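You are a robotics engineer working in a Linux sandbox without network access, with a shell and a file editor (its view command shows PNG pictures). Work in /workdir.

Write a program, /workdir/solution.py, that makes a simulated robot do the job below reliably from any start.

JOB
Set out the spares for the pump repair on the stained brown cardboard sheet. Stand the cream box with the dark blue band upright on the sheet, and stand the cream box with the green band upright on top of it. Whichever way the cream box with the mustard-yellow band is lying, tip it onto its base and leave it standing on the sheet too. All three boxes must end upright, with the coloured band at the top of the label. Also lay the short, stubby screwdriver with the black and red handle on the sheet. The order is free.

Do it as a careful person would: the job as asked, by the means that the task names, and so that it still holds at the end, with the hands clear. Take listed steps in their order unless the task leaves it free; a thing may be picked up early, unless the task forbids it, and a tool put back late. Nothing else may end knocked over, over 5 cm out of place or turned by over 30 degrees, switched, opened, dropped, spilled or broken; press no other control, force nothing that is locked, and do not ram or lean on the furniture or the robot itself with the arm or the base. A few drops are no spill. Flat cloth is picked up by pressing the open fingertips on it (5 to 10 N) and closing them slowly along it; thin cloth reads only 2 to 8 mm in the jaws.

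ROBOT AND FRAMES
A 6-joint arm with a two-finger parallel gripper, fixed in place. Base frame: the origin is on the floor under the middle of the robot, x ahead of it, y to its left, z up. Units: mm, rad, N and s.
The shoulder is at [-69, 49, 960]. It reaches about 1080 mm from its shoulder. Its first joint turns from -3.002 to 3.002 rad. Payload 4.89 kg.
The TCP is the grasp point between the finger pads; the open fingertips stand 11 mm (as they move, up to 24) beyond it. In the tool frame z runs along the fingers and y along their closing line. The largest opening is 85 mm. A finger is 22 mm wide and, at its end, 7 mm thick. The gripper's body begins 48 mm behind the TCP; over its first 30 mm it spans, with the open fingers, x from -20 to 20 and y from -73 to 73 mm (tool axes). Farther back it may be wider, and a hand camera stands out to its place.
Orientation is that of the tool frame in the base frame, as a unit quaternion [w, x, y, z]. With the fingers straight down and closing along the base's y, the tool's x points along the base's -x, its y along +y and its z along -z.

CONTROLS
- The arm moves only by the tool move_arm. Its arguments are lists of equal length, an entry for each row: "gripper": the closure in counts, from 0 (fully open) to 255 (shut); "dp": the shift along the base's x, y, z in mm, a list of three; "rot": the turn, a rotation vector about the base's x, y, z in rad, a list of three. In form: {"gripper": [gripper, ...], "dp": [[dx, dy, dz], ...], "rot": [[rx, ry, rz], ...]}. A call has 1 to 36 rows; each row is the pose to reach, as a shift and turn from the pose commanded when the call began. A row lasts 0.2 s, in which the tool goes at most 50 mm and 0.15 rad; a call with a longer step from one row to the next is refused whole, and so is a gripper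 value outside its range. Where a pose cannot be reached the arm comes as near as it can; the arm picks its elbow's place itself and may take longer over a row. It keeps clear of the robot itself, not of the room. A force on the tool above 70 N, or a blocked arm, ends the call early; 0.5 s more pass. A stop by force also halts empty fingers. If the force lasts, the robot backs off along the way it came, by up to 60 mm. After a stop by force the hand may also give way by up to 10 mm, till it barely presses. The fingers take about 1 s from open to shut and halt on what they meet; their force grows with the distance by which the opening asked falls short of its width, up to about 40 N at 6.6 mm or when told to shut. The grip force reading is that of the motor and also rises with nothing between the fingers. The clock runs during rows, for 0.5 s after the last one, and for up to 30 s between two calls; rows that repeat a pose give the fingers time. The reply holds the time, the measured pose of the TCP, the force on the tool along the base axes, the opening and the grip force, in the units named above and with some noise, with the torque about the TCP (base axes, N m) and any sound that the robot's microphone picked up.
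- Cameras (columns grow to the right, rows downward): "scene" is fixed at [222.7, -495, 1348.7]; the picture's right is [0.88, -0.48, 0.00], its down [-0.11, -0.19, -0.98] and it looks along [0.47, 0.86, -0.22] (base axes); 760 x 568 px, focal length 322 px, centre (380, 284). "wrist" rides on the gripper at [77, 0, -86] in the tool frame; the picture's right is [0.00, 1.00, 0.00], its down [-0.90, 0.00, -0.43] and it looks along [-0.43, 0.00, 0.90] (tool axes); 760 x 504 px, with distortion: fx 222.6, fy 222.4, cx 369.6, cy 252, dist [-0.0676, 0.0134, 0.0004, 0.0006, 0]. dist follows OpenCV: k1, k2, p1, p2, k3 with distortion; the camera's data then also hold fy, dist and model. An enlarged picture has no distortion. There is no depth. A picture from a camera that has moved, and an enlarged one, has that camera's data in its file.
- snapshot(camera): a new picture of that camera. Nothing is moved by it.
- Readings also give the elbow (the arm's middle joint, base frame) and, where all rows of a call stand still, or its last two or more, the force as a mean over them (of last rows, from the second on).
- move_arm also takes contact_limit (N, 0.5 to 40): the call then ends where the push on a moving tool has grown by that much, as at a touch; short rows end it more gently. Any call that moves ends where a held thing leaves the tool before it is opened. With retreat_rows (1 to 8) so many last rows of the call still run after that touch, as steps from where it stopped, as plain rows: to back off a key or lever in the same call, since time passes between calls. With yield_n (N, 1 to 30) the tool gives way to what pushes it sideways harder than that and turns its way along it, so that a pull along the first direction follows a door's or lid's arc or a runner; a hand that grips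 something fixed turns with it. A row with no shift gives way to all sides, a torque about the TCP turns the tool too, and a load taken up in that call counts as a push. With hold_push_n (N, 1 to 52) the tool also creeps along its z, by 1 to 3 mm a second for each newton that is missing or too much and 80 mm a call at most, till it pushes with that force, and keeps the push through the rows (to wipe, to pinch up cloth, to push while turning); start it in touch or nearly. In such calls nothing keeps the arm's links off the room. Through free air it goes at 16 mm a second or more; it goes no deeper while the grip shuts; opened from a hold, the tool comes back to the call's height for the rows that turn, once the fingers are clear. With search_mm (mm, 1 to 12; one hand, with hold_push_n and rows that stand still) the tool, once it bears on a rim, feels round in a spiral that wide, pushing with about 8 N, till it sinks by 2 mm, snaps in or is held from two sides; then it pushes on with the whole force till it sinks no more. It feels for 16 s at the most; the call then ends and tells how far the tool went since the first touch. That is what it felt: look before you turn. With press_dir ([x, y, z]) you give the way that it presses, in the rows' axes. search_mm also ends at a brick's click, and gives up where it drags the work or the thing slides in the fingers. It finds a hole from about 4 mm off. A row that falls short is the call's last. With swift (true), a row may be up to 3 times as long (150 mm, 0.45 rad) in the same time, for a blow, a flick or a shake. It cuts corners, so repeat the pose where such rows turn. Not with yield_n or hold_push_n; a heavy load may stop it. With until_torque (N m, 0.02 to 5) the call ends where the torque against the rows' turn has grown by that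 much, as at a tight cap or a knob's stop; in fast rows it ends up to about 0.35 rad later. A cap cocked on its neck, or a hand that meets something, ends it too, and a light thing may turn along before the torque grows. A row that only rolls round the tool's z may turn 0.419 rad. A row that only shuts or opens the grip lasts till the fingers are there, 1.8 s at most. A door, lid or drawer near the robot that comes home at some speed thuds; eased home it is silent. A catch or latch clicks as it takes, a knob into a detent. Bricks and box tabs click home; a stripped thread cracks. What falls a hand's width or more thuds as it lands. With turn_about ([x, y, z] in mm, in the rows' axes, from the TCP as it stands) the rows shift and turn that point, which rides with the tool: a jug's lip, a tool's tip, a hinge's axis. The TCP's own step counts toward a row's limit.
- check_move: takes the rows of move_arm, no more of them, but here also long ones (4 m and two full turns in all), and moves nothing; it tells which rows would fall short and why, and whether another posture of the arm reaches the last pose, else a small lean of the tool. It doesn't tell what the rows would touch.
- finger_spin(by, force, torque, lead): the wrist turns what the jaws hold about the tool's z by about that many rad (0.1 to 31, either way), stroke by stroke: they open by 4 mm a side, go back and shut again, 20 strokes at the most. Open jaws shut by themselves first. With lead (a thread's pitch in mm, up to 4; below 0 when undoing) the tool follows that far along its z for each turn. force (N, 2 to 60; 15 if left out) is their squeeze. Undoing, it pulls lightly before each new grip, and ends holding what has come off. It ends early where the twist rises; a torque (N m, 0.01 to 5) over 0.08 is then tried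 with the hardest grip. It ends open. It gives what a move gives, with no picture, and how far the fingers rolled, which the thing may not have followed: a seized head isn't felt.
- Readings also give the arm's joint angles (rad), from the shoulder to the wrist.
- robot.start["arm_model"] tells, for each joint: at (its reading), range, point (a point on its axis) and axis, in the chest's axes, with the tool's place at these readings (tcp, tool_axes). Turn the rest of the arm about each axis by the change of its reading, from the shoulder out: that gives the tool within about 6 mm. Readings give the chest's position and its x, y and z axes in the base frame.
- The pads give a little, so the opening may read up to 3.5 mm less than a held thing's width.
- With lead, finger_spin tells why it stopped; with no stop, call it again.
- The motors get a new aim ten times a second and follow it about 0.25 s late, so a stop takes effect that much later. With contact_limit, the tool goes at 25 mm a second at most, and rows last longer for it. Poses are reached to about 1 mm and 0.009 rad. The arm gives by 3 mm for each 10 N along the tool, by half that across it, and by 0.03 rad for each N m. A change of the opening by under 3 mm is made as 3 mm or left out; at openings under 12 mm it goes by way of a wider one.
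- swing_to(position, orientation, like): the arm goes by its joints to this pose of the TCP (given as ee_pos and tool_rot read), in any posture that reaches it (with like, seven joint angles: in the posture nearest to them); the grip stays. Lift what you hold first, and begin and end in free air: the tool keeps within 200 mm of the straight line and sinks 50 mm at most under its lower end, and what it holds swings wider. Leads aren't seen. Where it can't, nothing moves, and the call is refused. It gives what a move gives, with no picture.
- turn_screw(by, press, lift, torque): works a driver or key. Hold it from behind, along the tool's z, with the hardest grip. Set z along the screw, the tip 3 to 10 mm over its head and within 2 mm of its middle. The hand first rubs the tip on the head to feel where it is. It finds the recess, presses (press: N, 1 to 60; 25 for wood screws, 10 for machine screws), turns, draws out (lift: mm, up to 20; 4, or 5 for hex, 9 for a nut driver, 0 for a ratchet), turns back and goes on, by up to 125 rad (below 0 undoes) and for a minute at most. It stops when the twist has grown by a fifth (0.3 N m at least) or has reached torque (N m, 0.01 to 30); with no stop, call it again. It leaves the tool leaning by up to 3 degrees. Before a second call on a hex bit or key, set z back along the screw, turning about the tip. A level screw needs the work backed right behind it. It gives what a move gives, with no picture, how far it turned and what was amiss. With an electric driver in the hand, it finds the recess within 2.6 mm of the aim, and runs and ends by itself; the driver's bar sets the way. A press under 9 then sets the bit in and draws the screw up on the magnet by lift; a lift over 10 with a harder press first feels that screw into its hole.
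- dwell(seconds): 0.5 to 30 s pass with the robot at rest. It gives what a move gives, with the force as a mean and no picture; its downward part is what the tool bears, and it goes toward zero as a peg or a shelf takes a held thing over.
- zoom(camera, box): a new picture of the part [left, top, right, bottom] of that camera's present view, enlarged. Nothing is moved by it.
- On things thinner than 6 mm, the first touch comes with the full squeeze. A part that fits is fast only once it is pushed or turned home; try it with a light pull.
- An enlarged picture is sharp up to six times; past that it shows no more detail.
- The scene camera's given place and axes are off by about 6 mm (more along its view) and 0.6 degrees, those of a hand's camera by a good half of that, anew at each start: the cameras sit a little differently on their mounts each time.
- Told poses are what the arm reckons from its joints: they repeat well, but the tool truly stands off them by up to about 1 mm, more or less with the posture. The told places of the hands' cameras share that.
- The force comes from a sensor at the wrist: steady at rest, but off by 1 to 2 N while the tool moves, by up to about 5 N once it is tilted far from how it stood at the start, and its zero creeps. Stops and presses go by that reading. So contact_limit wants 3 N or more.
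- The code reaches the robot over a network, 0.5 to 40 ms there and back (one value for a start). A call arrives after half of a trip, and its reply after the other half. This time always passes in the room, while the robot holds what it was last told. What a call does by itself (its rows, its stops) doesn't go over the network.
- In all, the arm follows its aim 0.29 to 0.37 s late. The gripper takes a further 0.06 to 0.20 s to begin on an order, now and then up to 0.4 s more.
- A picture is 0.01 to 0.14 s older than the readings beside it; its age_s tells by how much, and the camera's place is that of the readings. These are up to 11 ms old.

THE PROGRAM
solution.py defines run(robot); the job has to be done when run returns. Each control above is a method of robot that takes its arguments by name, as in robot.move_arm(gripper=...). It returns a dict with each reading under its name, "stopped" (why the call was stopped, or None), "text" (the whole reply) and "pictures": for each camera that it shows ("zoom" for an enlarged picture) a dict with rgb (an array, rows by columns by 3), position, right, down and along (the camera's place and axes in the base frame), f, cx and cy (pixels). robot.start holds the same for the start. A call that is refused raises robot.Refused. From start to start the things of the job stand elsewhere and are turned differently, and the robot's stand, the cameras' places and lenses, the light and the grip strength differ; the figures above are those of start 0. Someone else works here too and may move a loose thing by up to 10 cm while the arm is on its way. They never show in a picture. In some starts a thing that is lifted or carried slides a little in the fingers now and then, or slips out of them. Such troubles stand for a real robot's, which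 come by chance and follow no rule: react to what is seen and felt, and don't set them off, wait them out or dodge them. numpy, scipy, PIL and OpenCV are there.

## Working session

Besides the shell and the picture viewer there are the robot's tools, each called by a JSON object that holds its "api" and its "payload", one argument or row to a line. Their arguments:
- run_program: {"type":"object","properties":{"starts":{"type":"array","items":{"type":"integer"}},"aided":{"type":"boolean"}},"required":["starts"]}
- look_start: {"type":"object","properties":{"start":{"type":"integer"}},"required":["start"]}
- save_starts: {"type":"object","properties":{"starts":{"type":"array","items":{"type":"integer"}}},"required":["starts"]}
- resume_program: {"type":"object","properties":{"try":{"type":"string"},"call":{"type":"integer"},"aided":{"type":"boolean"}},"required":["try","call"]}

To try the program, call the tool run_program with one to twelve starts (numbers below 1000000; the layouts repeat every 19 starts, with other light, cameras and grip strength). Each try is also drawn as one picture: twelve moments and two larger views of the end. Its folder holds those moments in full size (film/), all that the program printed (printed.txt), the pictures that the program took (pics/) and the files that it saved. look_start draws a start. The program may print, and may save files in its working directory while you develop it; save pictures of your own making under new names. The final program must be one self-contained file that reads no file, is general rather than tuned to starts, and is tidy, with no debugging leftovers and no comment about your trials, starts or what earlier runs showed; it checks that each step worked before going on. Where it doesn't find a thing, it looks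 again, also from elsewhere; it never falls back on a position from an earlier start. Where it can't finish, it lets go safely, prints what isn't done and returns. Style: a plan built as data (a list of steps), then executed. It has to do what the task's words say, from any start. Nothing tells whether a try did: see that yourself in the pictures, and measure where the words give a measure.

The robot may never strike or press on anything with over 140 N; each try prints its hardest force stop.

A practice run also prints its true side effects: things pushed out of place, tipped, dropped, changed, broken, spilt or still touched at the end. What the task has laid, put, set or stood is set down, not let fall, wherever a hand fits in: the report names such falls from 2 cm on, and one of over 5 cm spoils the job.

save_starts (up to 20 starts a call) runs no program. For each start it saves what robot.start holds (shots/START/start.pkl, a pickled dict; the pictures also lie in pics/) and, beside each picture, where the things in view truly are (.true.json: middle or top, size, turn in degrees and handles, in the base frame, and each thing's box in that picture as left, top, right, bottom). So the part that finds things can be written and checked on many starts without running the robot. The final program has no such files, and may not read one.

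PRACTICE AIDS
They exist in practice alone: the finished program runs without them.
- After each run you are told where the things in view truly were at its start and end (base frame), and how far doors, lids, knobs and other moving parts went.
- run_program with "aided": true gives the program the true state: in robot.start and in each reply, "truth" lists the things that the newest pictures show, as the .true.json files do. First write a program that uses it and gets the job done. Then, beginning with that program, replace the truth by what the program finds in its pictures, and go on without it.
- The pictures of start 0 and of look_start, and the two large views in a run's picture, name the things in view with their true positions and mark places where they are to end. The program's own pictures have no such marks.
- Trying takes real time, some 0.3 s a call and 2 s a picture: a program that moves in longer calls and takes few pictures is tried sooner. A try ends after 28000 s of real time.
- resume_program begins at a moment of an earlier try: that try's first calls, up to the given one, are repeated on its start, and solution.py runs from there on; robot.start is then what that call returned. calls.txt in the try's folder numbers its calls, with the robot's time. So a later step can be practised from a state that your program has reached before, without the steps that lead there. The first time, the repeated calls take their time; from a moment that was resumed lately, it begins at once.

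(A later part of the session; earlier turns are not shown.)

```bash
cd /workdir; f(){ sed -e "s/; the commanded pose now.*got / /" -e 's/ q \[[^]]*\]//' -e 's/ M \[[^]]*\]//' -e 's/\["stopped.*//' runs/005_start$1/printed.txt; }; echo S10; f 10 | grep -n -A1 crack | cut -c1-200; echo S5; f 5 | grep -v snap | sed -n '28,36p' | cut -c1-200;  echo S4; f 4 | sed -n '33,45p' | sed -e "s/('gasket.*('pump d/(/" | cut -c1-170; echo S1;  f 1 | grep -B5 -A1 'left the' | sed -e "s/('gasket.*('stubby/(/" | cut -c1-220; echo S3;  f 3 | grep -A22 'snap 22' | sed -e "s/('gasket.*('stubby/(/" | cut -c1-200 | head -22
```

```text
S10
39:go [502. 628. 870.] | 49.5 [501.7, 627.6, 870.3] F [1.0, -0.6, 1.3]  w 62.5 20.0 None ['heard: crack']
40-go [502. 628. 870.] | 51.0 [501.5, 627.6, 870.7] F [1.3, -1.0, 1.4] [1.22, -0.8, 1.34] w 58.8 21.0 None []
S5
go [502. 628. 870.] | 50.7 [501.5, 626.9, 870.0] F [0.2, 0.9, -1.2]  w 51.2 34.6 None []
go [502. 628. 870.] | 51.5 [501.3, 627.1, 869.8] F [0.2, 1.0, -1.2] [0.24, 1.1, -1.11] w 46.4 37.7 None []
go [502. 628. 885.] | 55.7 [501.8, 628.2, 885.3] F [-0.2, 0.2, 0.3]  w 44.0 34.8 None []
go [502. 628. 885.] | 56.5 [501.9, 628.1, 885.3] F [-0.3, 0.2, 0.2] [-0.27, 0.07, 0.34] w 44.0 35.1 None []
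go [646. 431. 880.] | 58.5 [644.3, 431.6, 885.3] F [-1.7, 3.3, 10.3]  w 44.0 35.6 None []
go [646. 431. 837.] | 59.5 [644.7, 430.7, 885.6] F [-1.2, 1.0, 1.8]  w 44.0 35.2 stopped in row 2: the force on the tool changed by as much as was asked 
go [645. 431. 886.] | 60.3 [644.7, 431.0, 885.5] F [-0.8, 0.1, 1.1] [-1.04, 0.26, 1.29] w 44.0 35.8 None []
go [645. 431. 886.] | 61.7 [644.7, 431.0, 885.4] F [-0.5, 0.2, 0.4] [-0.46, 0.18, 0.45] w 85.2 0.1 None []
go [645. 431. 886.] | 62.5 [644.7, 431.0, 885.4] F [-0.4, 0.2, 0.1] [-0.37, 0.16, 0.37] w 85.2 0.1 None []
S4
go [538. 448. 873.] | 40.5 [537.7, 447.3, 873.3] F [-1.1, -1.8, 0.4]  w 84.8 0.0 None []
   snap 9 [(', [485.0, 505.0, 805.0], -47.0, 90), ('stubby', [671.0, 630.0, 776.0], -89.0, 0)]
go [502. 487. 820.] | 44.2 [501.3, 486.3, 820.3] F [-2.0, -1.9, 0.4]  w 84.8 0.1 None []
go [502. 487. 820.] | 45.4 [501.3, 486.4, 821.7] F [-2.0, -1.1, 3.5] [-1.33, -2.24, 3.42] w 71.2 24.3 None []
go [502. 487. 820.] | 46.3 [501.2, 486.4, 821.7] F [-1.1, -1.4, 4.5] [-1.89, -2.73, 5.34] w 71.2 24.7 None []
   snap 10 [(', [483.0, 507.0, 805.0], -170.0, 90), ('stubby', [671.0, 630.0, 776.0], -89.0, 0)]
go [502. 487. 870.] | 48.4 [501.4, 486.3, 870.3] F [-1.4, -1.8, -0.9]  w 67.6 21.5 None []
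go [502. 487. 870.] | 49.3 [501.4, 486.3, 870.3] F [-1.6, -1.8, -0.9] [-1.47, -1.92, -0.8] w 67.6 20.7 None []
   snap 11 [(', [486.0, 503.0, 812.0], -100.0, 90), ('stubby', [671.0, 630.0, 776.0], -89.0, 0)]
go [502. 487. 885.] | 52.8 [501.1, 486.7, 885.9] F [0.9, 1.9, -2.4]  w 67.6 21.4 None []
go [502. 487. 885.] | 53.6 [501.2, 486.7, 886.0] F [0.9, 2.0, -2.2] [0.97, 1.85, -2.24] w 67.6 21.5 None []
   snap 12 [(', [528.0, 458.0, 841.0], -47.0, 37), ('stubby', [671.0, 630.0, 776.0], -89.0, 0)]
go [646. 289. 880.] | 55.7 [644.7, 289.2, 881.6] F [-0.1, 3.5, 0.9]  w 67.6 21.8 None []
S1
   snap 18 [(', [734.0, 442.0, 776.0], 25.0, 0)]
go [711. 430. 812.] | 77.2 [710.4, 430.0, 811.8] F [-0.2, 0.1, -1.2]  w 35.5 27.5 None []
go [711. 430. 812.] | 78.1 [710.4, 430.1, 811.8] F [-0.6, 0.3, -0.9] [-0.2, 0.26, -1.1] w 35.5 27.3 None []
   snap 19 [(', [734.0, 442.0, 806.0], 25.0, 0)]
go [ 628.  375. 1000.] | 80.0 [626.5, 375.4, 1000.0] F [-0.2, 0.4, -1.1]  w 35.5 27.4 None []
go [ 437.  215. 1000.] | 81.7 [551.5, 311.4, 999.9] F [0.0, 0.8, 0.1]  w 26.4 0.1 stopped in row 5: the held thing left the tool; the commanded pose is now the measured one ['heard: thud', 'stopped in row 5: the held thi
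go [437. 215. 900.] | 83.3 [437.3, 214.5, 900.4] F [0.0, 0.3, 0.3]  w 26.4 0.1 None []
S3
   snap 22 [(', [720.0, 694.0, 777.0], 46.0, 2)]
go [696. 670. 811.] | 87.1 [694.9, 670.0, 810.3] F [1.3, 0.4, 0.6]  w 31.2 1.1 None []
go [696. 670. 811.] | 88.0 [695.0, 669.8, 810.7] F [1.5, 1.0, -0.8] [1.65, 0.94, -0.45] w 30.0 7.8 None []
   snap 23 [(', [715.0, 687.0, 776.0], 42.0, 21)]
go [ 627.  597. 1000.] | 89.9 [626.7, 597.6, 999.4] F [1.2, 0.3, -1.8]  w 30.0 7.9 None []
go [ 578.  286. 1000.] | 93.4 [577.8, 286.6, 1000.1] F [0.0, -0.6, -1.0]  w 30.0 7.8 None []
go [578. 286. 900.] | 94.7 [578.0, 286.6, 899.8] F [0.1, 0.0, -0.6]  w 30.0 7.7 None []
   snap 24 [(', [567.0, 300.0, 860.0], 132.0, 25)]
go [578. 286. 810.] | 96.0 [579.2, 286.5, 813.4] F [0.9, -1.0, 7.7]  w 29.5 7.5 None []
go [578. 286. 775.] | 97.0 [579.5, 286.4, 813.3] F [1.1, -1.3, 2.4]  w 29.5 7.6 stopped in row 2: the force on the tool changed by as much as was asked 
go [580. 286. 813.] | 98.5 [578.2, 286.6, 813.2] F [0.6, -0.1, 0.1] [0.82, -0.15, 0.61] w 58.1 0.1 None []
go [580. 286. 813.] | 99.4 [578.3, 286.6, 813.2] F [0.6, 0.2, 0.2] [0.77, 0.09, 0.11] w 58.1 0.1 None []
go [ 580.  286. 1080.] | 101.5 [578.1, 286.3, 1079.9] F [0.0, -0.2, -0.6]  w 85.2 0.1 None []
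go [ 580.  286. 1080.] | 102.4 [578.1, 286.3, 1079.6] F [0.0, -0.2, -0.8] [-0.07, -0.26, -0.66] w 85.2 0.1 None []
go [ 403.  658. 1050.] | 105.5 [505.5, 438.8, 1068.1] F [-0.2, -0.1, -0.5]  w 85.2 0.1 None ['out of reach, approached as far as the arm can: row 12 (row 12: joint 6 at its end (1 is at the shoulder);
go [403. 658. 900.] | 107.8 [402.5, 658.4, 899.3] F [0.0, 0.8, -0.1]  w 85.2 0.1 None []
   snap 25 [(', [566.0, 303.0, 781.0], 131.0, 22)]
go [403. 658. 842.] | 109.7 [402.8, 658.8, 880.4] F [0.4, -0.7, 2.1]  w 85.7 0.5 stopped in row 2: the force on the tool changed by as much as was asked 
go [403. 659. 880.] | 111.0 [402.9, 659.0, 886.4] F [-1.1, 1.1, 12.9] [-0.8, 0.91, 9.85] w 64.1 4.1 None []
go [403. 659. 880.] | 111.9 [402.9, 659.0, 886.4] F [-1.1, 0.9, 12.8] [-1.27, 1.21, 12.95] w 64.1 4.1 None []
   snap 26 [(', [566.0, 303.0, 781.0], 131.0, 22)]
go [403. 659. 905.] | 112.8 [402.7, 658.4, 903.9] F [0.3, 0.3, -0.8]  w 62.4 0.0 stopped in row 2: the held thing left the tool; the commanded pose is now the measured one ['stopped in row 2: the held
```

```bash
cd /workdir; cat > dev/show.py <<'EOF'
import pickle,sys,numpy as np,cv2
ims=[]
for a in sys.argv[3:]:
    d,i=a.split(':'); L=pickle.load(open(f'runs/{d}/log.pkl','rb')); im=L[int(i)]['pic']['rgb'][:504].copy()
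    cv2.putText(im,a,(5,20),0,.6,(255,255,0),2); ims.append(cv2.resize(im,None,fx=float(sys.argv[2]),fy=float(sys.argv[2]),interpolation=cv2.INTER_AREA))
c=int(sys.argv[1])
while len(ims)%c: ims.append(ims[0]*0)
cv2.imwrite('/tmp/m.png',np.vstack([np.hstack(ims[i:i+c]) for i in range(0,len(ims),c)])[...,::-1])
EOF
python3 dev/show.py 3 0.85 005_start1:0 005_start2:1 005_start3:2 005_start4:3 005_start7:6 005_start8:9 005_start9:12 005_start10:16 005_start11:17 005_start12:21 005_start6:22 005_start7:27
```

```text
(no output)
```

View /tmp/m.png

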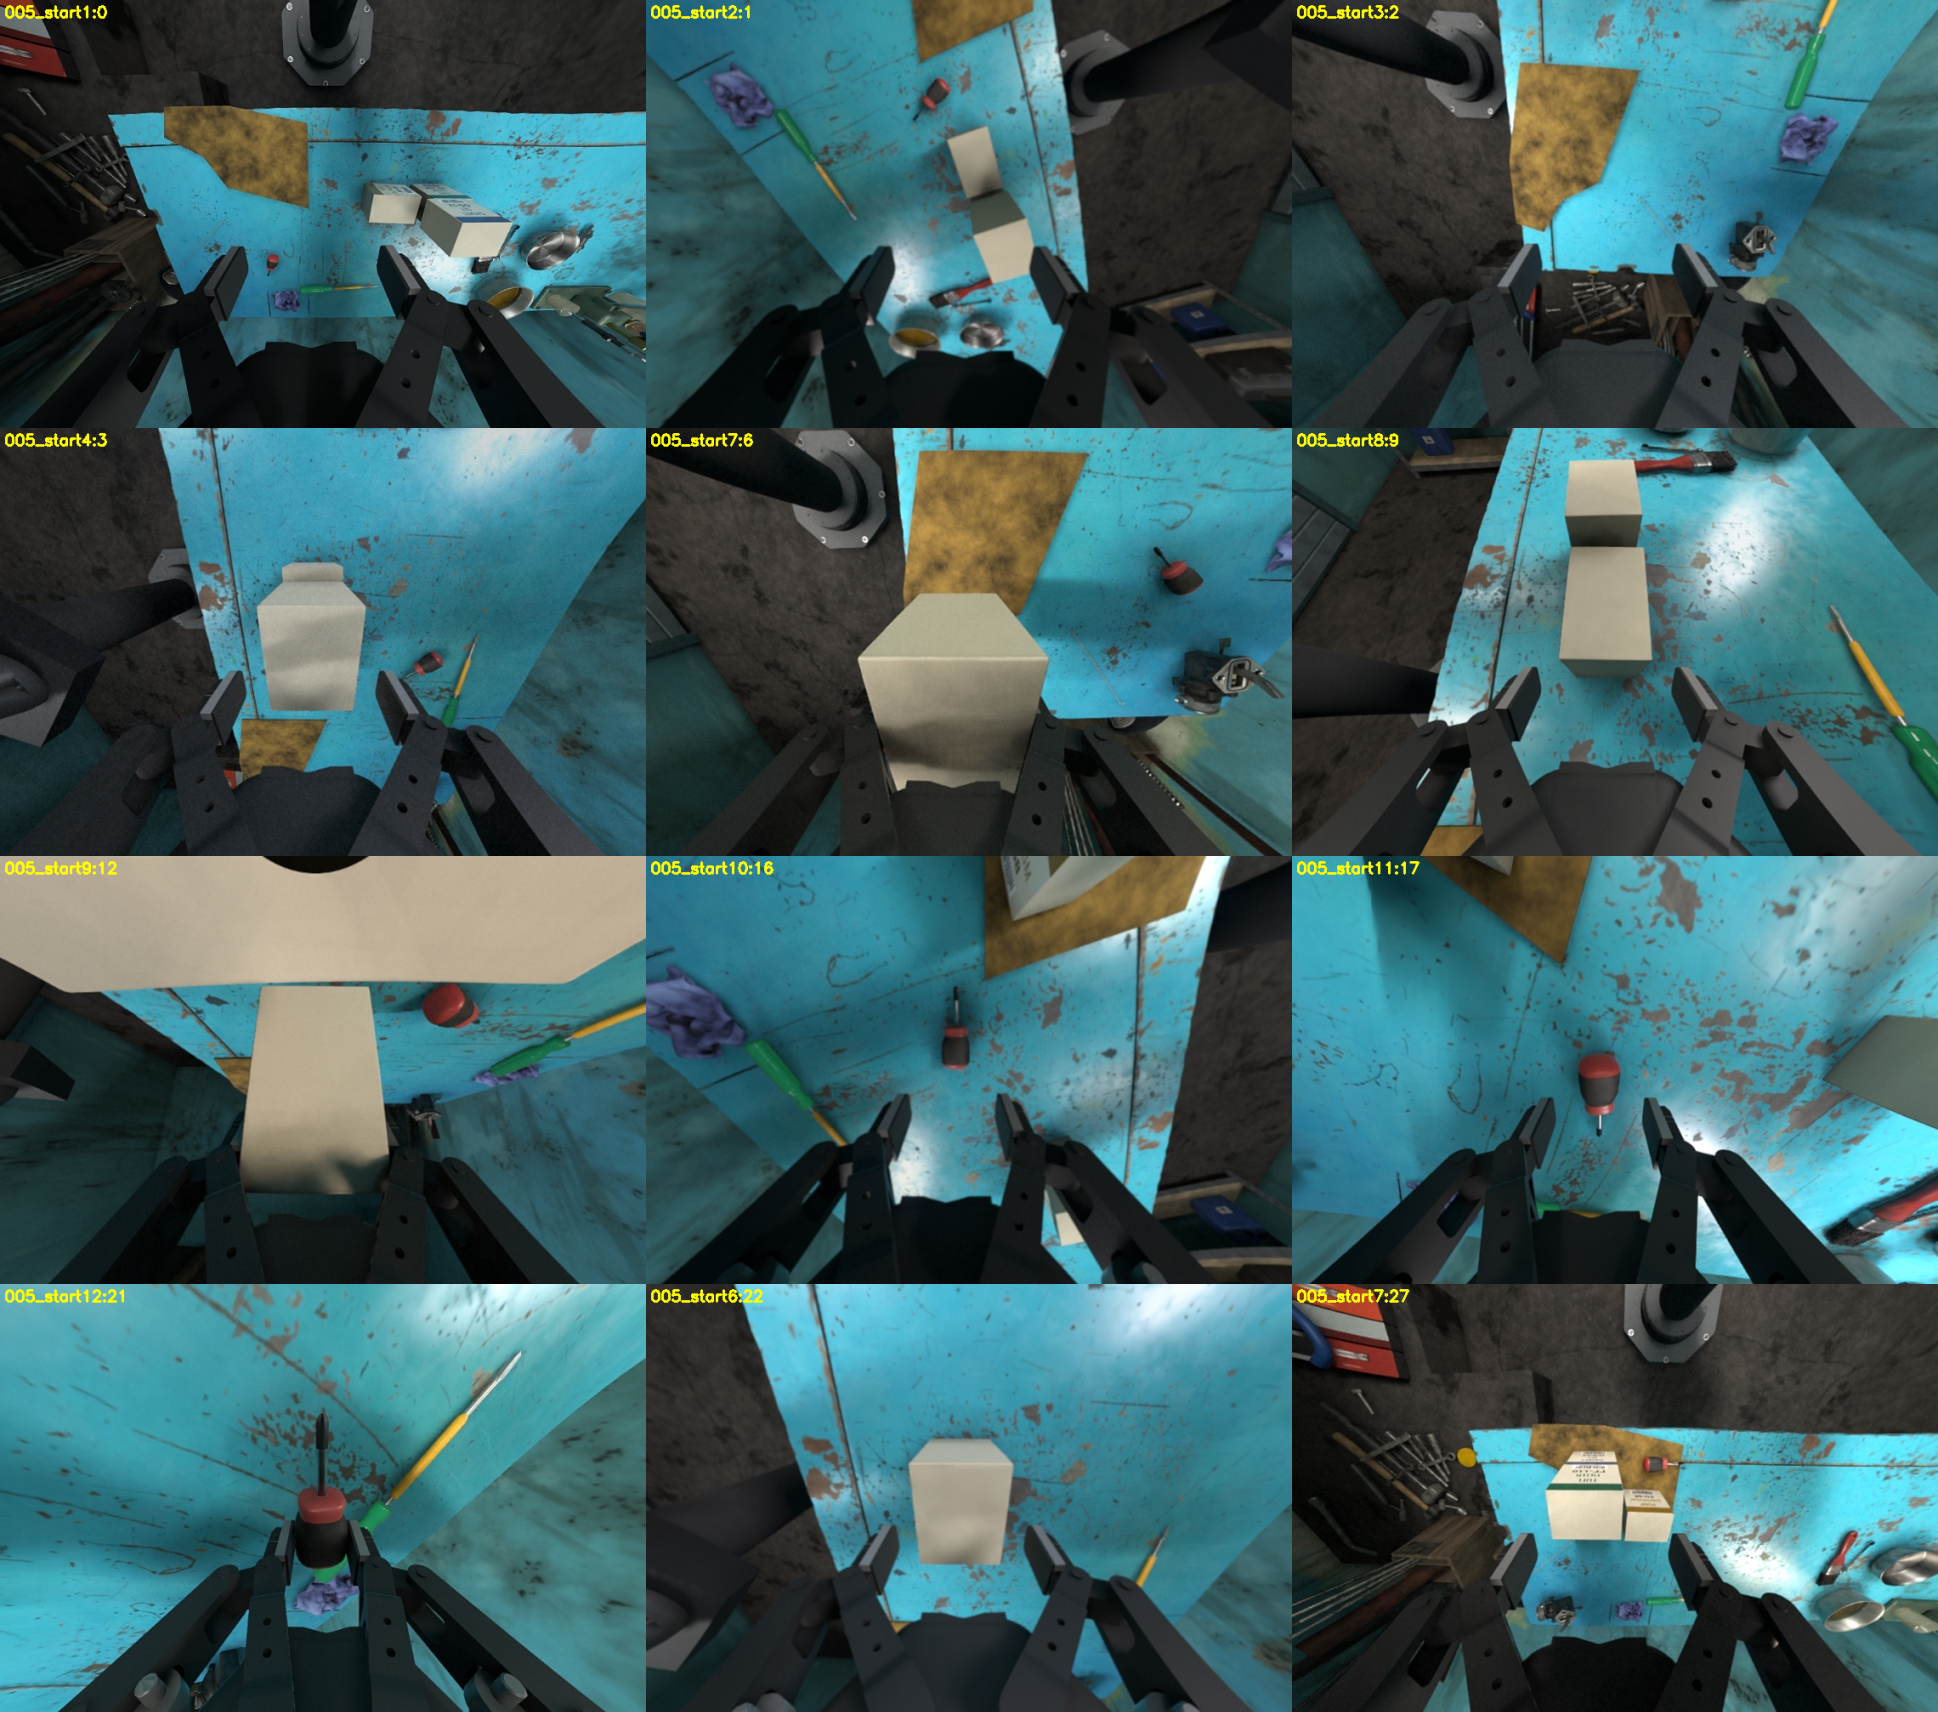

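```bash
cd /workdir; cat > dev/stats.py <<'EOF'
import pickle,numpy as np,cv2,glob
def proj(p,P):
    R=np.column_stack([p['right'],p['down'],p['along']]); c=(P-p['position'])@R; x=c[:,:2]/c[:,2:]; r=(x**2).sum(1,keepdims=True)
    x=x*(1+p['dist'][0]*r+p['dist'][1]*r*r); return x*[p['f'],p['fy']]+[p['cx'],p['cy']]
rng=np.random.default_rng(0)
for s in range(1,13):
    L=pickle.load(open(f'runs/005_start{s}/log.pkl','rb'))
    out={}
    for i in (0,1,2,len(L)-1):
        e=L[i]; T={t['name'][:6]:t for t in e['truth']}
        def add(k,P):
            px=proj(e['pic'],P).round().astype(int); ok=(px[:,0]>0)&(px[:,0]<760)&(px[:,1]>0)&(px[:,1]<285)
            out.setdefault(k,[]).append(cv2.blur(e['pic']['rgb'],(3,3))[px[ok,1],px[ok,0]].astype(float)+3)
        d=np.c_[rng.uniform(-18,18,(200,2)),np.zeros(200)]
        for n in ('gasket','pump d'):
            if n in T and i<3: add('top',np.array([*T[n]['centre'][:2],T[n]['foot_top_z'][1]])+d)
        if 'oily c' in T and i<3: add('sheet',np.array(T['oily c']['centre'])+d*3); add('bench',np.array(T['oily c']['centre'])+[150,150,0]+d*3)
    def st(a):
        a=np.vstack(a); f=np.c_[np.log(a[:,0]/a[:,1]),np.log(a[:,1]/a[:,2]),a[:,1]]; q=np.percentile(f,[3,97],axis=0)
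        return 'rg %.2f..%.2f gb %.2f..%.2f G %3d..%3d'%tuple(q.T.ravel())
    print(s,' | '.join(k+' '+st(v) for k,v in out.items()))
EOF
python3 dev/stats.py
cat > dev/ikchk.py <<'EOF'
import re,numpy as np,pickle
from scipy.spatial.transform import Rotation as Rot
L=pickle.load(open('runs/004_start0/log.pkl','rb')); txt=open('runs/004_start0/printed.txt').read().split('\n')
k=0
for ln in txt:
    if ln.startswith('go'): q=eval(re.search(r' q (\[[^]]*\])',ln)[1])
    elif 'snap' in ln:
        e=L[k]; k+=1; R=Rot.from_quat([*e['q'][1:],e['q'][0]]).as_matrix(); W=np.array(e['p'])-242*R[:,2]-[60,0,960]
        q1=np.arctan2(W[1],W[0])-np.arcsin(134/np.hypot(*W[:2])); r=np.array([np.cos(q1),np.sin(q1),0]); t=np.array([-r[1],r[0],0])
        o=np.cross(R[:,2],t); o/=np.linalg.norm(o); P=W-100*o; a,b=P@r,P[2]; D=np.hypot(a,b)
        el=np.arccos((D*D-425**2-392**2)/(2*425*392)); sh=np.arctan2(a,b)-np.arctan2(392*np.sin(el),425+392*np.cos(el))
        q5=sh+el-np.pi/2+np.pi/2+np.arctan2(o[2],o@r); q6=np.arccos(R[:,2]@t); q7=np.arctan2(R[:,1]@o,-R[:,0]@o)
        if k%3==0: print(np.round([q1,sh,0,el,q5,q6,q7],3),q)
EOF
python3 dev/ikchk.py
```

```text
1 top rg 0.00..0.02 gb 0.10..0.12 G 134..207 | sheet rg 0.16..0.20 gb 0.43..0.61 G  63..111 | bench rg -1.09..-0.91 gb -0.18..-0.13 G 114..162
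2 top rg 0.03..0.05 gb 0.13..0.15 G 118..159 | sheet rg 0.20..0.24 gb 0.48..0.66 G  56..102 | bench rg -1.05..-0.88 gb -0.15..-0.10 G 118..146
3 top rg -0.00..0.03 gb 0.02..0.12 G 166..258 | sheet rg 0.19..0.23 gb 0.44..0.62 G  91..155 | bench rg -1.02..-0.85 gb -0.15..-0.10 G 156..220
4 top rg -0.01..0.02 gb 0.06..0.10 G 139..235 | sheet rg 0.17..0.21 gb 0.40..0.60 G  72..123 | bench rg -1.06..-0.86 gb -0.18..-0.14 G 137..183
5 top rg -0.13..-0.12 gb 0.00..0.01 G 195..242 | sheet rg 0.01..0.06 gb 0.32..0.51 G  65..128 | bench rg -1.25..0.03 gb -0.28..-0.07 G  53..189
6 top rg 0.02..0.05 gb 0.10..0.13 G 121..194 | sheet rg 0.18..0.23 gb 0.41..0.62 G  60..106 | bench rg -1.04..-0.78 gb -0.16..-0.12 G 119..153
7 top rg 0.00..0.06 gb 0.09..0.19 G 158..258 | sheet rg 0.20..0.24 gb 0.45..0.63 G  83..155 | bench rg -0.99..-0.84 gb -0.14..-0.08 G 152..226
8 top rg 0.03..0.06 gb 0.13..0.16 G 127..195 | sheet rg 0.21..0.26 gb 0.47..0.68 G  61..108 | bench rg -1.01..-0.76 gb -0.13..-0.08 G 108..155
9 top rg 0.05..0.08 gb 0.12..0.15 G 172..218 | sheet rg 0.20..0.24 gb 0.46..0.63 G  66..113 | bench rg -1.02..-0.87 gb -0.16..-0.10 G 117..167
10 top rg 0.00..0.03 gb 0.09..0.13 G 186..258 | sheet rg 0.17..0.21 gb 0.43..0.62 G  67..133 | bench rg -1.07..-0.88 gb -0.17..-0.11 G 118..192
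11 top rg 0.04..0.05 gb 0.11..0.14 G 179..246 | sheet rg 0.20..0.24 gb 0.48..0.65 G  67..122 | bench rg -1.03..-0.86 gb -0.15..-0.09 G 124..189
12 top rg 0.01..0.03 gb 0.13..0.16 G 170..221 | sheet rg 0.18..0.22 gb 0.48..0.68 G  69..121 | bench rg -1.07..-0.87 gb -0.13..-0.07 G 123..176
[0.33  0.693 0.    0.788 1.483 1.568 1.045] [0.33, 0.693, 0.0, 0.789, 1.484, 1.567, 1.045]
[0.944 0.778 0.    0.904 1.683 1.573 1.73 ] [0.944, 0.78, 0.0, 0.901, 1.681, 1.573, 1.73]
[0.241 0.495 0.    1.533 2.029 1.572 1.027] [0.241, 0.496, 0.0, 1.532, 2.03, 1.573, 1.028]
[0.964 0.861 0.    1.042 1.904 1.573 1.753] [0.963, 0.86, 0.0, 1.042, 1.902, 1.573, 1.751]
[0.242 0.408 0.    1.358 1.766 1.574 1.028] [0.243, 0.408, 0.0, 1.356, 1.765, 1.573, 1.028]
[0.534 0.753 0.    1.264 1.815 0.809 1.262] [0.534, 0.752, 0.0, 1.265, 1.817, 0.81, 1.264]
[0.701 0.774 0.    1.466 2.292 2.283 1.496] [0.7, 0.773, 0.0, 1.466, 2.29, 2.283, 1.497]
[ 0.585  1.099  0.     0.831  2.322  1.502 -1.109] [0.585, 1.1, 0.0, 0.831, 2.323, 1.503, -1.11]
[ 0.468  0.406  0.     1.729  2.145  1.564 -1.888] [0.468, 0.405, 0.0, 1.73, 2.147, 1.566, -1.888]/workdir/dev/stats.py:12: RuntimeWarning: invalid value encountered in cast
  px=proj(e['pic'],P).round().astype(int); ok=(px[:,0]>0)&(px[:,0]<760)&(px[:,1]>0)&(px[:,1]<285)
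```

```bash
mkdir -p /workdir/dev/parts; cd /workdir/dev/parts; cat > a_geom.py <<'EOF'
"""Set out the pump spares on the cardboard sheet.

The wrist camera is calibrated on the bench's paint marks, and models of the boxes, the
screwdriver and the sheet are fitted to its pictures. Each step of PLAN moves one thing along a
path that is checked for reach and clearance, and is repeated until a fresh look shows it done.
Lengths are in mm and angles in rad, in the base frame unless said otherwise.
"""
import itertools
from dataclasses import dataclass

import cv2
import numpy as np
from scipy import ndimage
from scipy.optimize import least_squares, minimize
from scipy.spatial.transform import Rotation

BLUE, GREEN, YELLOW = "blue-band box", "green-band box", "yellow-band box"
DRIVER, SHEET = "stubby screwdriver", "cardboard sheet"
BOXES = (BLUE, GREEN, YELLOW)

# Each step: the thing, and what it is to end on. The stack is finished last, so that the arm
# never has to reach over it.
PLAN = [
    (DRIVER, SHEET),
    (BLUE, SHEET),
    (YELLOW, SHEET),
    (GREEN, BLUE),
]

# A box's axes: x along the label, y from the label to the back, z from the base to the band.
BOX_HALF = np.array([45.0, 35.0, 55.0])
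# The screwdriver's x runs from the middle of its handle towards its tip.
DRIVER_RADIUS = 16.5
DRIVER_HALF = np.array([48.0, 18.0, DRIVER_RADIUS])
DRIVER_MIDDLE = np.array([22.0, 0.0, 0.0])
SHEET_THICKNESS = 5.0

X, Y, UP = np.eye(3)


class Trouble(Exception):
    """A step did not go as expected; the scene has to be looked at again."""


# ---------------------------------------------------------------------------------- geometry

def unit(v):
    return v / np.linalg.norm(v, axis=-1, keepdims=True)


def turn(rotvec):
    return Rotation.from_rotvec(rotvec).as_matrix()


def turn_between(a, b):
    """The rotation vector that takes orientation a to b."""
    return Rotation.from_matrix(b @ a.T).as_rotvec()


def heading(angle):
    return np.array([np.cos(angle), np.sin(angle), 0.0])


def bearing(v):
    return np.arctan2(v[1], v[0])


def wrap(angle):
    return (angle + np.pi) % (2 * np.pi) - np.pi


def grid(*axes):
    """All combinations of the given coordinates, one point to a row."""
    return np.stack(np.meshgrid(*axes, indexing="ij"), -1).reshape(-1, len(axes)).astype(float)


@dataclass
class Pose:
    p: np.ndarray
    R: np.ndarray

    def __matmul__(self, other):
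        return Pose(self.p + self.R @ other.p, self.R @ other.R)

    def inverse(self):
        return Pose(-self.R.T @ self.p, self.R.T)

    def out(self, points):
        return points @ self.R.T + self.p

    def into(self, points):
        return (points - self.p) @ self.R

    def shifted(self, shift):
        return Pose(self.p + shift, self.R)

    def gap_to(self, other):
        """Distance and angle to another pose."""
        return np.linalg.norm(self.p - other.p), np.linalg.norm(turn_between(self.R, other.R))


def block_distance(local, half):
    """Signed distance of points, given in a block's own axes, from that block."""
    d = np.abs(local) - half
    return np.linalg.norm(np.maximum(d, 0), axis=-1) + np.minimum(d.max(-1), 0)


def block_points(half, n=5):
    """Points spread over the faces of a block."""
    points = grid(*[np.linspace(-1, 1, n)] * 3)
    return points[np.abs(points).max(1) == 1] * half


def half_height(box):
    return np.abs(box.R[2]) @ BOX_HALF


def hidden_by(boxes, eye, points):
    """Which points lie behind one of the boxes, as seen from the eye."""
    hidden = np.zeros(len(points), bool)
    for box in boxes:
        start = box.into(eye)
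        ray = box.into(points) - start + 1e-9
        near, far = (-BOX_HALF - start) / ray, (BOX_HALF - start) / ray
        enter, leave = np.minimum(near, far).max(1), np.maximum(near, far).min(1)
        hidden |= (enter < leave) & (enter < 0.995) & (leave > 0)
    return hidden


def finger_reach(opening):
    """How far the fingertips stand beyond the TCP."""
    return 24.0 - 13.0 * (opening / 85.0) ** 2.3


EOF
cat > b_view.py <<'EOF'
# ---------------------------------------------------------------------------------- pictures

def ramp(value, zero, one):
    return np.clip((value - zero) / (one - zero), 0, 1)


def sample(image, uv):
    """The image's values at the given pixel positions."""
    flat = np.nan_to_num(uv).reshape(-1, 2).astype(np.float32)
    rows = np.resize(flat, (len(flat) // 1024 + 1, 1024, 2))
    values = cv2.remap(image, rows, None, cv2.INTER_LINEAR, borderMode=cv2.BORDER_REPLICATE)
    return values.reshape(-1, *image.shape[2:])[:len(flat)].reshape(uv.shape[:-1] + image.shape[2:])


class View:
    """A wrist picture with its camera, and maps of the colours that matter."""

    def __init__(self, picture, hand, opening):
        self.rgb = np.asarray(picture["rgb"])
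        axes = np.column_stack([picture[k] for k in ("right", "down", "along")])
        self.told = Pose(np.array(picture["position"], float), Rotation.from_matrix(axes).as_matrix())
        self.camera = self.told
        self.hand = hand
        self.focal = np.array([picture["f"], picture.get("fy", picture["f"])], float)
        self.centre = np.array([picture["cx"], picture["cy"]], float) - 0.5
        self.dist = np.array(picture.get("dist", np.zeros(5)), float)
        self.free = self._free_of_hand(opening)
        self.correct(np.zeros(6), np.zeros(3))

    def mounted(self, mount):
        return self.told @ Pose(mount[:3], turn(mount[3:]))

    def correct(self, mount, cast):
        """Apply the camera's mounting error and take out its colour cast."""
        self.camera = self.mounted(mount)
        smooth = cv2.GaussianBlur(self.rgb.astype(np.float32), (0, 0), 0.7)
        self.tone = (np.log(smooth + 6) - cast).astype(np.float32)
        rg, gb = self.tone[..., 0] - self.tone[..., 1], self.tone[..., 1] - self.tone[..., 2]
        white = np.percentile(self.tone[..., 1][self.free > 0], 90)
        light = self.tone.max(2) - white
        self.chroma = np.dstack([rg, gb])
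        self.paint = (rg < -0.6) & (gb < 0.1) & (gb > -0.45) & (light > -0.6) & (self.free > 0)
        self.cream = (ramp(rg, -0.45, -0.25) * ramp(rg, 0.24, 0.14) * ramp(gb, -0.03, 0.03)
                      * ramp(gb, 0.42, 0.3) * ramp(light, -1.5, -1.1))
        self.brown = ramp(rg, -0.15, -0.05) * ramp(rg, 0.5, 0.4) * ramp(gb, 0.25, 0.35)
        self.red = ramp(rg, 0.3, 0.55) * ramp(gb, 0.4, 0.25)
        self.black = ramp(light, -0.45, -0.8) * ramp(rg, -0.6, -0.35) * ramp(rg, 0.5, 0.3) * ramp(gb, 0.35, 0.2)

    def pixels(self, points):
        local = self.camera.into(points)
        x, y = np.moveaxis(local[..., :2] / np.maximum(local[..., 2:], 1e-3), -1, 0)
        k1, k2, p1, p2, k3 = self.dist
        r = np.minimum(x * x + y * y, 25)
        radial = 1 + r * (k1 + r * (k2 + r * k3))
        bent = np.stack([x * radial + 2 * p1 * x * y + p2 * (r + 2 * x * x),
                         y * radial + 2 * p2 * x * y + p1 * (r + 2 * y * y)], -1)
        return np.clip(bent * self.focal + self.centre, -5000, 5000)

    def local_rays(self, uv):
        ideal = cv2.undistortPointsIter(((uv - self.centre) / self.focal).reshape(-1, 1, 2), np.eye(3),
                                        self.dist, None, None, (cv2.TERM_CRITERIA_COUNT, 30, 0))
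        return unit(np.c_[ideal.reshape(-1, 2), np.ones(len(uv))])

    def shows(self, points, boxes=()):
        """Which points are in the picture, and neither behind the hand nor behind a box."""
        flat = points.reshape(-1, 3)
        seen = sample(self.free, self.pixels(flat)) > 0.99
        return (seen & ~hidden_by(boxes, self.camera.p, flat)).reshape(points.shape[:-1])

    def _free_of_hand(self, opening):
        free = np.zeros(self.rgb.shape[:2], np.float32)
        free[3:-3, 3:-3] = 1
        w, tip = opening / 2, finger_reach(opening)
        parts = [grid([-24, 24], [-32, 32], [-66, -80])]
        for side in (-1, 1):
            pad = grid([-13, 13], [w - 2.5, w + 10], [tip + 1.5, tip - 40])
            link = np.vstack([grid([-20, 21], [w, w + 27], [tip - 38]), grid([-20, 21], [6, 76], [-76])])
            parts += [pad * [1, side, 1], link * [1, side, 1]]
        for part in parts:
            outline = cv2.convexHull(self.pixels(self.hand.out(part)).round().astype(np.int32))
            cv2.fillConvexPoly(free, outline, 0)
        return cv2.erode(free, np.ones((5, 5), np.uint8))


def onto_plane(camera, local_rays, z):
    rays = local_rays @ camera.R.T
    return camera.p + rays * ((z - camera.p[2]) / rays[:, 2:])


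def shared_marks(views):
    """Marks on the bench's paint that two views share: (view, rays, view, rays) for each pair."""
    sift, found = cv2.SIFT_create(contrastThreshold=0.015), []
    for view in views:
        on_paint = (cv2.blur(view.paint.astype(np.float32), (21, 21)) > 0.4) & (view.free > 0)
        marks, codes = sift.detectAndCompute(view.rgb[..., 1:].mean(2).astype(np.uint8), on_paint.astype(np.uint8))
        if len(marks) > 10:
            found.append((view, view.local_rays(np.array([m.pt for m in marks]) - 0.25), codes))
    pairs = []
    for (a, rays_a, codes_a), (b, rays_b, codes_b) in itertools.combinations(found, 2):
        good = [m for m, n in cv2.BFMatcher().knnMatch(codes_a, codes_b, k=2) if m.distance < 0.8 * n.distance]
        if good and np.linalg.norm(a.told.p - b.told.p) > 60:
            pairs.append((a, rays_a[[m.queryIdx for m in good]], b, rays_b[[m.trainIdx for m in good]]))
    return pairs


def calibrate(views):
    """The bench's height and the camera's mounting error, or None if too few marks are seen."""
    pairs = shared_marks(views)
    if not pairs:
        return None

    def misses(z, mount):
        return np.vstack([onto_plane(a.mounted(mount), ra, z) - onto_plane(b.mounted(mount), rb, z)
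                          for a, ra, b, rb in pairs])[:, :2]

    def agreeing(z, mount, within):
        return np.linalg.norm(misses(z, mount), axis=1) < within

    heights = np.arange(300.0, min(v.told.p[2] for v in views) - 100, 4)
    fit = np.r_[max(heights, key=lambda z: agreeing(z, np.zeros(6), 12).sum()), np.zeros(6)]
    spread = np.array([4, 4, 4, 0.007, 0.007, 0.007])
    for within in (20, 6, 3):
        keep = agreeing(fit[0], fit[1:], within)
        if keep.sum() < 30:
            return None
        fit = least_squares(lambda f: np.r_[misses(f[0], f[1:])[keep].ravel(), 2 * f[1:] / spread], fit,
                            loss="soft_l1", x_scale=np.r_[4, spread]).x
    return fit[0], fit[1:]


def colour_cast(views):
    """The camera's tint in log RGB, judged by the bench's blue paint."""
    rg, gb = np.median(np.vstack([v.chroma[v.paint] for v in views]), axis=0) - (-0.92, -0.135)
    return np.array([rg, 0.0, -gb])


EOF
cd /workdir; cat > dev/t_cal.py <<'EOF'
import pickle,glob,time
exec(open('dev/parts/a_geom.py').read()+open('dev/parts/b_view.py').read())
def mk(e):
    q=e['q']; return View(e['pic'],Pose(np.array(e['p']),Rotation.from_quat([*q[1:],q[0]]).as_matrix()),e['w'])
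if __name__=='__main__':
  for s in range(1,13):
    L=pickle.load(open(f'runs/005_start{s}/log.pkl','rb'))
    t=time.time(); V=[mk(e) for e in L[:3]]; r=calibrate(V); t=time.time()-t
    V2=[mk(e) for e in L if e['tag'].startswith(('survey','hover','after','final'))]; r2=calibrate(V2)
    print(s,'%.1f'%r[0],r[1][:3].round(1),(r[1][3:]*1e3).round(1),'| %.1f'%r2[0],r2[1][:3].round(1),(r2[1][3:]*1e3).round(1),colour_cast(V).round(2),sum(len(p[1]) for p in shared_marks(V)),'%.1fs'%t)
  ims=[]
  for s,i in ((1,0),(7,6),(11,17),(12,21)):
    v=mk(pickle.load(open(f'runs/005_start{s}/log.pkl','rb'))[i]); im=np.clip(v.rgb*1.5,0,255).astype(np.uint8); im[cv2.Canny((v.free*255).astype(np.uint8),50,100)>0]=(255,0,0); ims.append(im[200:])
  cv2.imwrite('/tmp/m.png',np.vstack([np.hstack(ims[:2]),np.hstack(ims[2:])])[...,::-1])
EOF
python3 dev/t_cal.py
```

```text
1 759.1 [ 1.6 -0.5 -0.2] [ 3.  -0.6  6.8] | 759.9 [ 1.6 -0.2 -0.8] [ 3.1 -1.4  8.1] [ 0.04  0.   -0.01] 342 0.5s
2 762.8 [-1.3  3.7  0.9] [ 1.9  0.5 -4.5] | 759.3 [-1.6  0.5  4.7] [-0.5  0.4 -3.9] [ 0.08  0.   -0.04] 168 0.3s
3 761.1 [-0.7  0.6  0.3] [ 0.4 -3.2  4.4] | 759.6 [-0.4  2.   0.8] [ 2.6 -1.1  0.5] [ 0.09  0.   -0.03] 345 0.3s
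4 760.0 [2.7 1.2 0.5] [-4.2 -3.2  3.4] | 760.2 [2.6 1.4 0.4] [-4.1 -2.7  2.7] [ 0.07  0.   -0.  ] 372 0.3s
5 764.8 [0.6 1.4 0.6] [ 4.1 -6.7  2.5] | 760.3 [ 0.5 -0.5  4.5] [ 4.1 -5.2  1. ] [-0.06  0.    0.07] 476 0.3s
6 754.5 [-2.  -0.6 -0.2] [-3.5  3.5  2.7] | 759.8 [-1.5  1.7 -5.2] [-3.5  3.5  1.3] [ 0.07  0.   -0.02] 337 0.3s
7 763.4 [ 2.5 -0.4 -0.2] [-3.4 -1.  -1.9] | 759.9 [ 2.3 -2.2  2.5] [-4.4 -1.7 -0.6] [ 0.09  0.   -0.05] 360 0.4s
8 761.4 [-0.8  4.9  1. ] [-1.   1.  -0.6] | 759.8 [-0.6  4.5  1.9] [-1.4  1.5 -2. ] [ 0.09  0.   -0.05] 339 0.3s
9 761.9 [-0.6 -3.4 -0.9] [-1.3  5.8 -9. ] | 760.1 [-0.5 -4.   1.6] [ 0.2  4.4 -7.8] [ 0.09  0.   -0.04] 292 0.3s
10 759.8 [5.4 0.3 0.2] [ 4.1 -0.8  1.8] | 760.4 [ 5.   1.3 -0.8] [ 4.4 -0.8  3.2] [ 0.07  0.   -0.03] 297 0.3s
11 764.8 [4.4 0.6 0.3] [ 2.6  5.4 -3.5] | 760.7 [ 3.9 -0.9  4.1] [ 2.9  4.6 -1. ] [ 0.09  0.   -0.04] 377 0.3s
12 760.1 [-4.1  0.3  0.1] [ 6.7 -0.8 -1.1] | 760.2 [-4.1  0.5 -0.1] [ 6.4 -0.1 -2.1] [ 0.06  0.   -0.06] 325 0.3s
```

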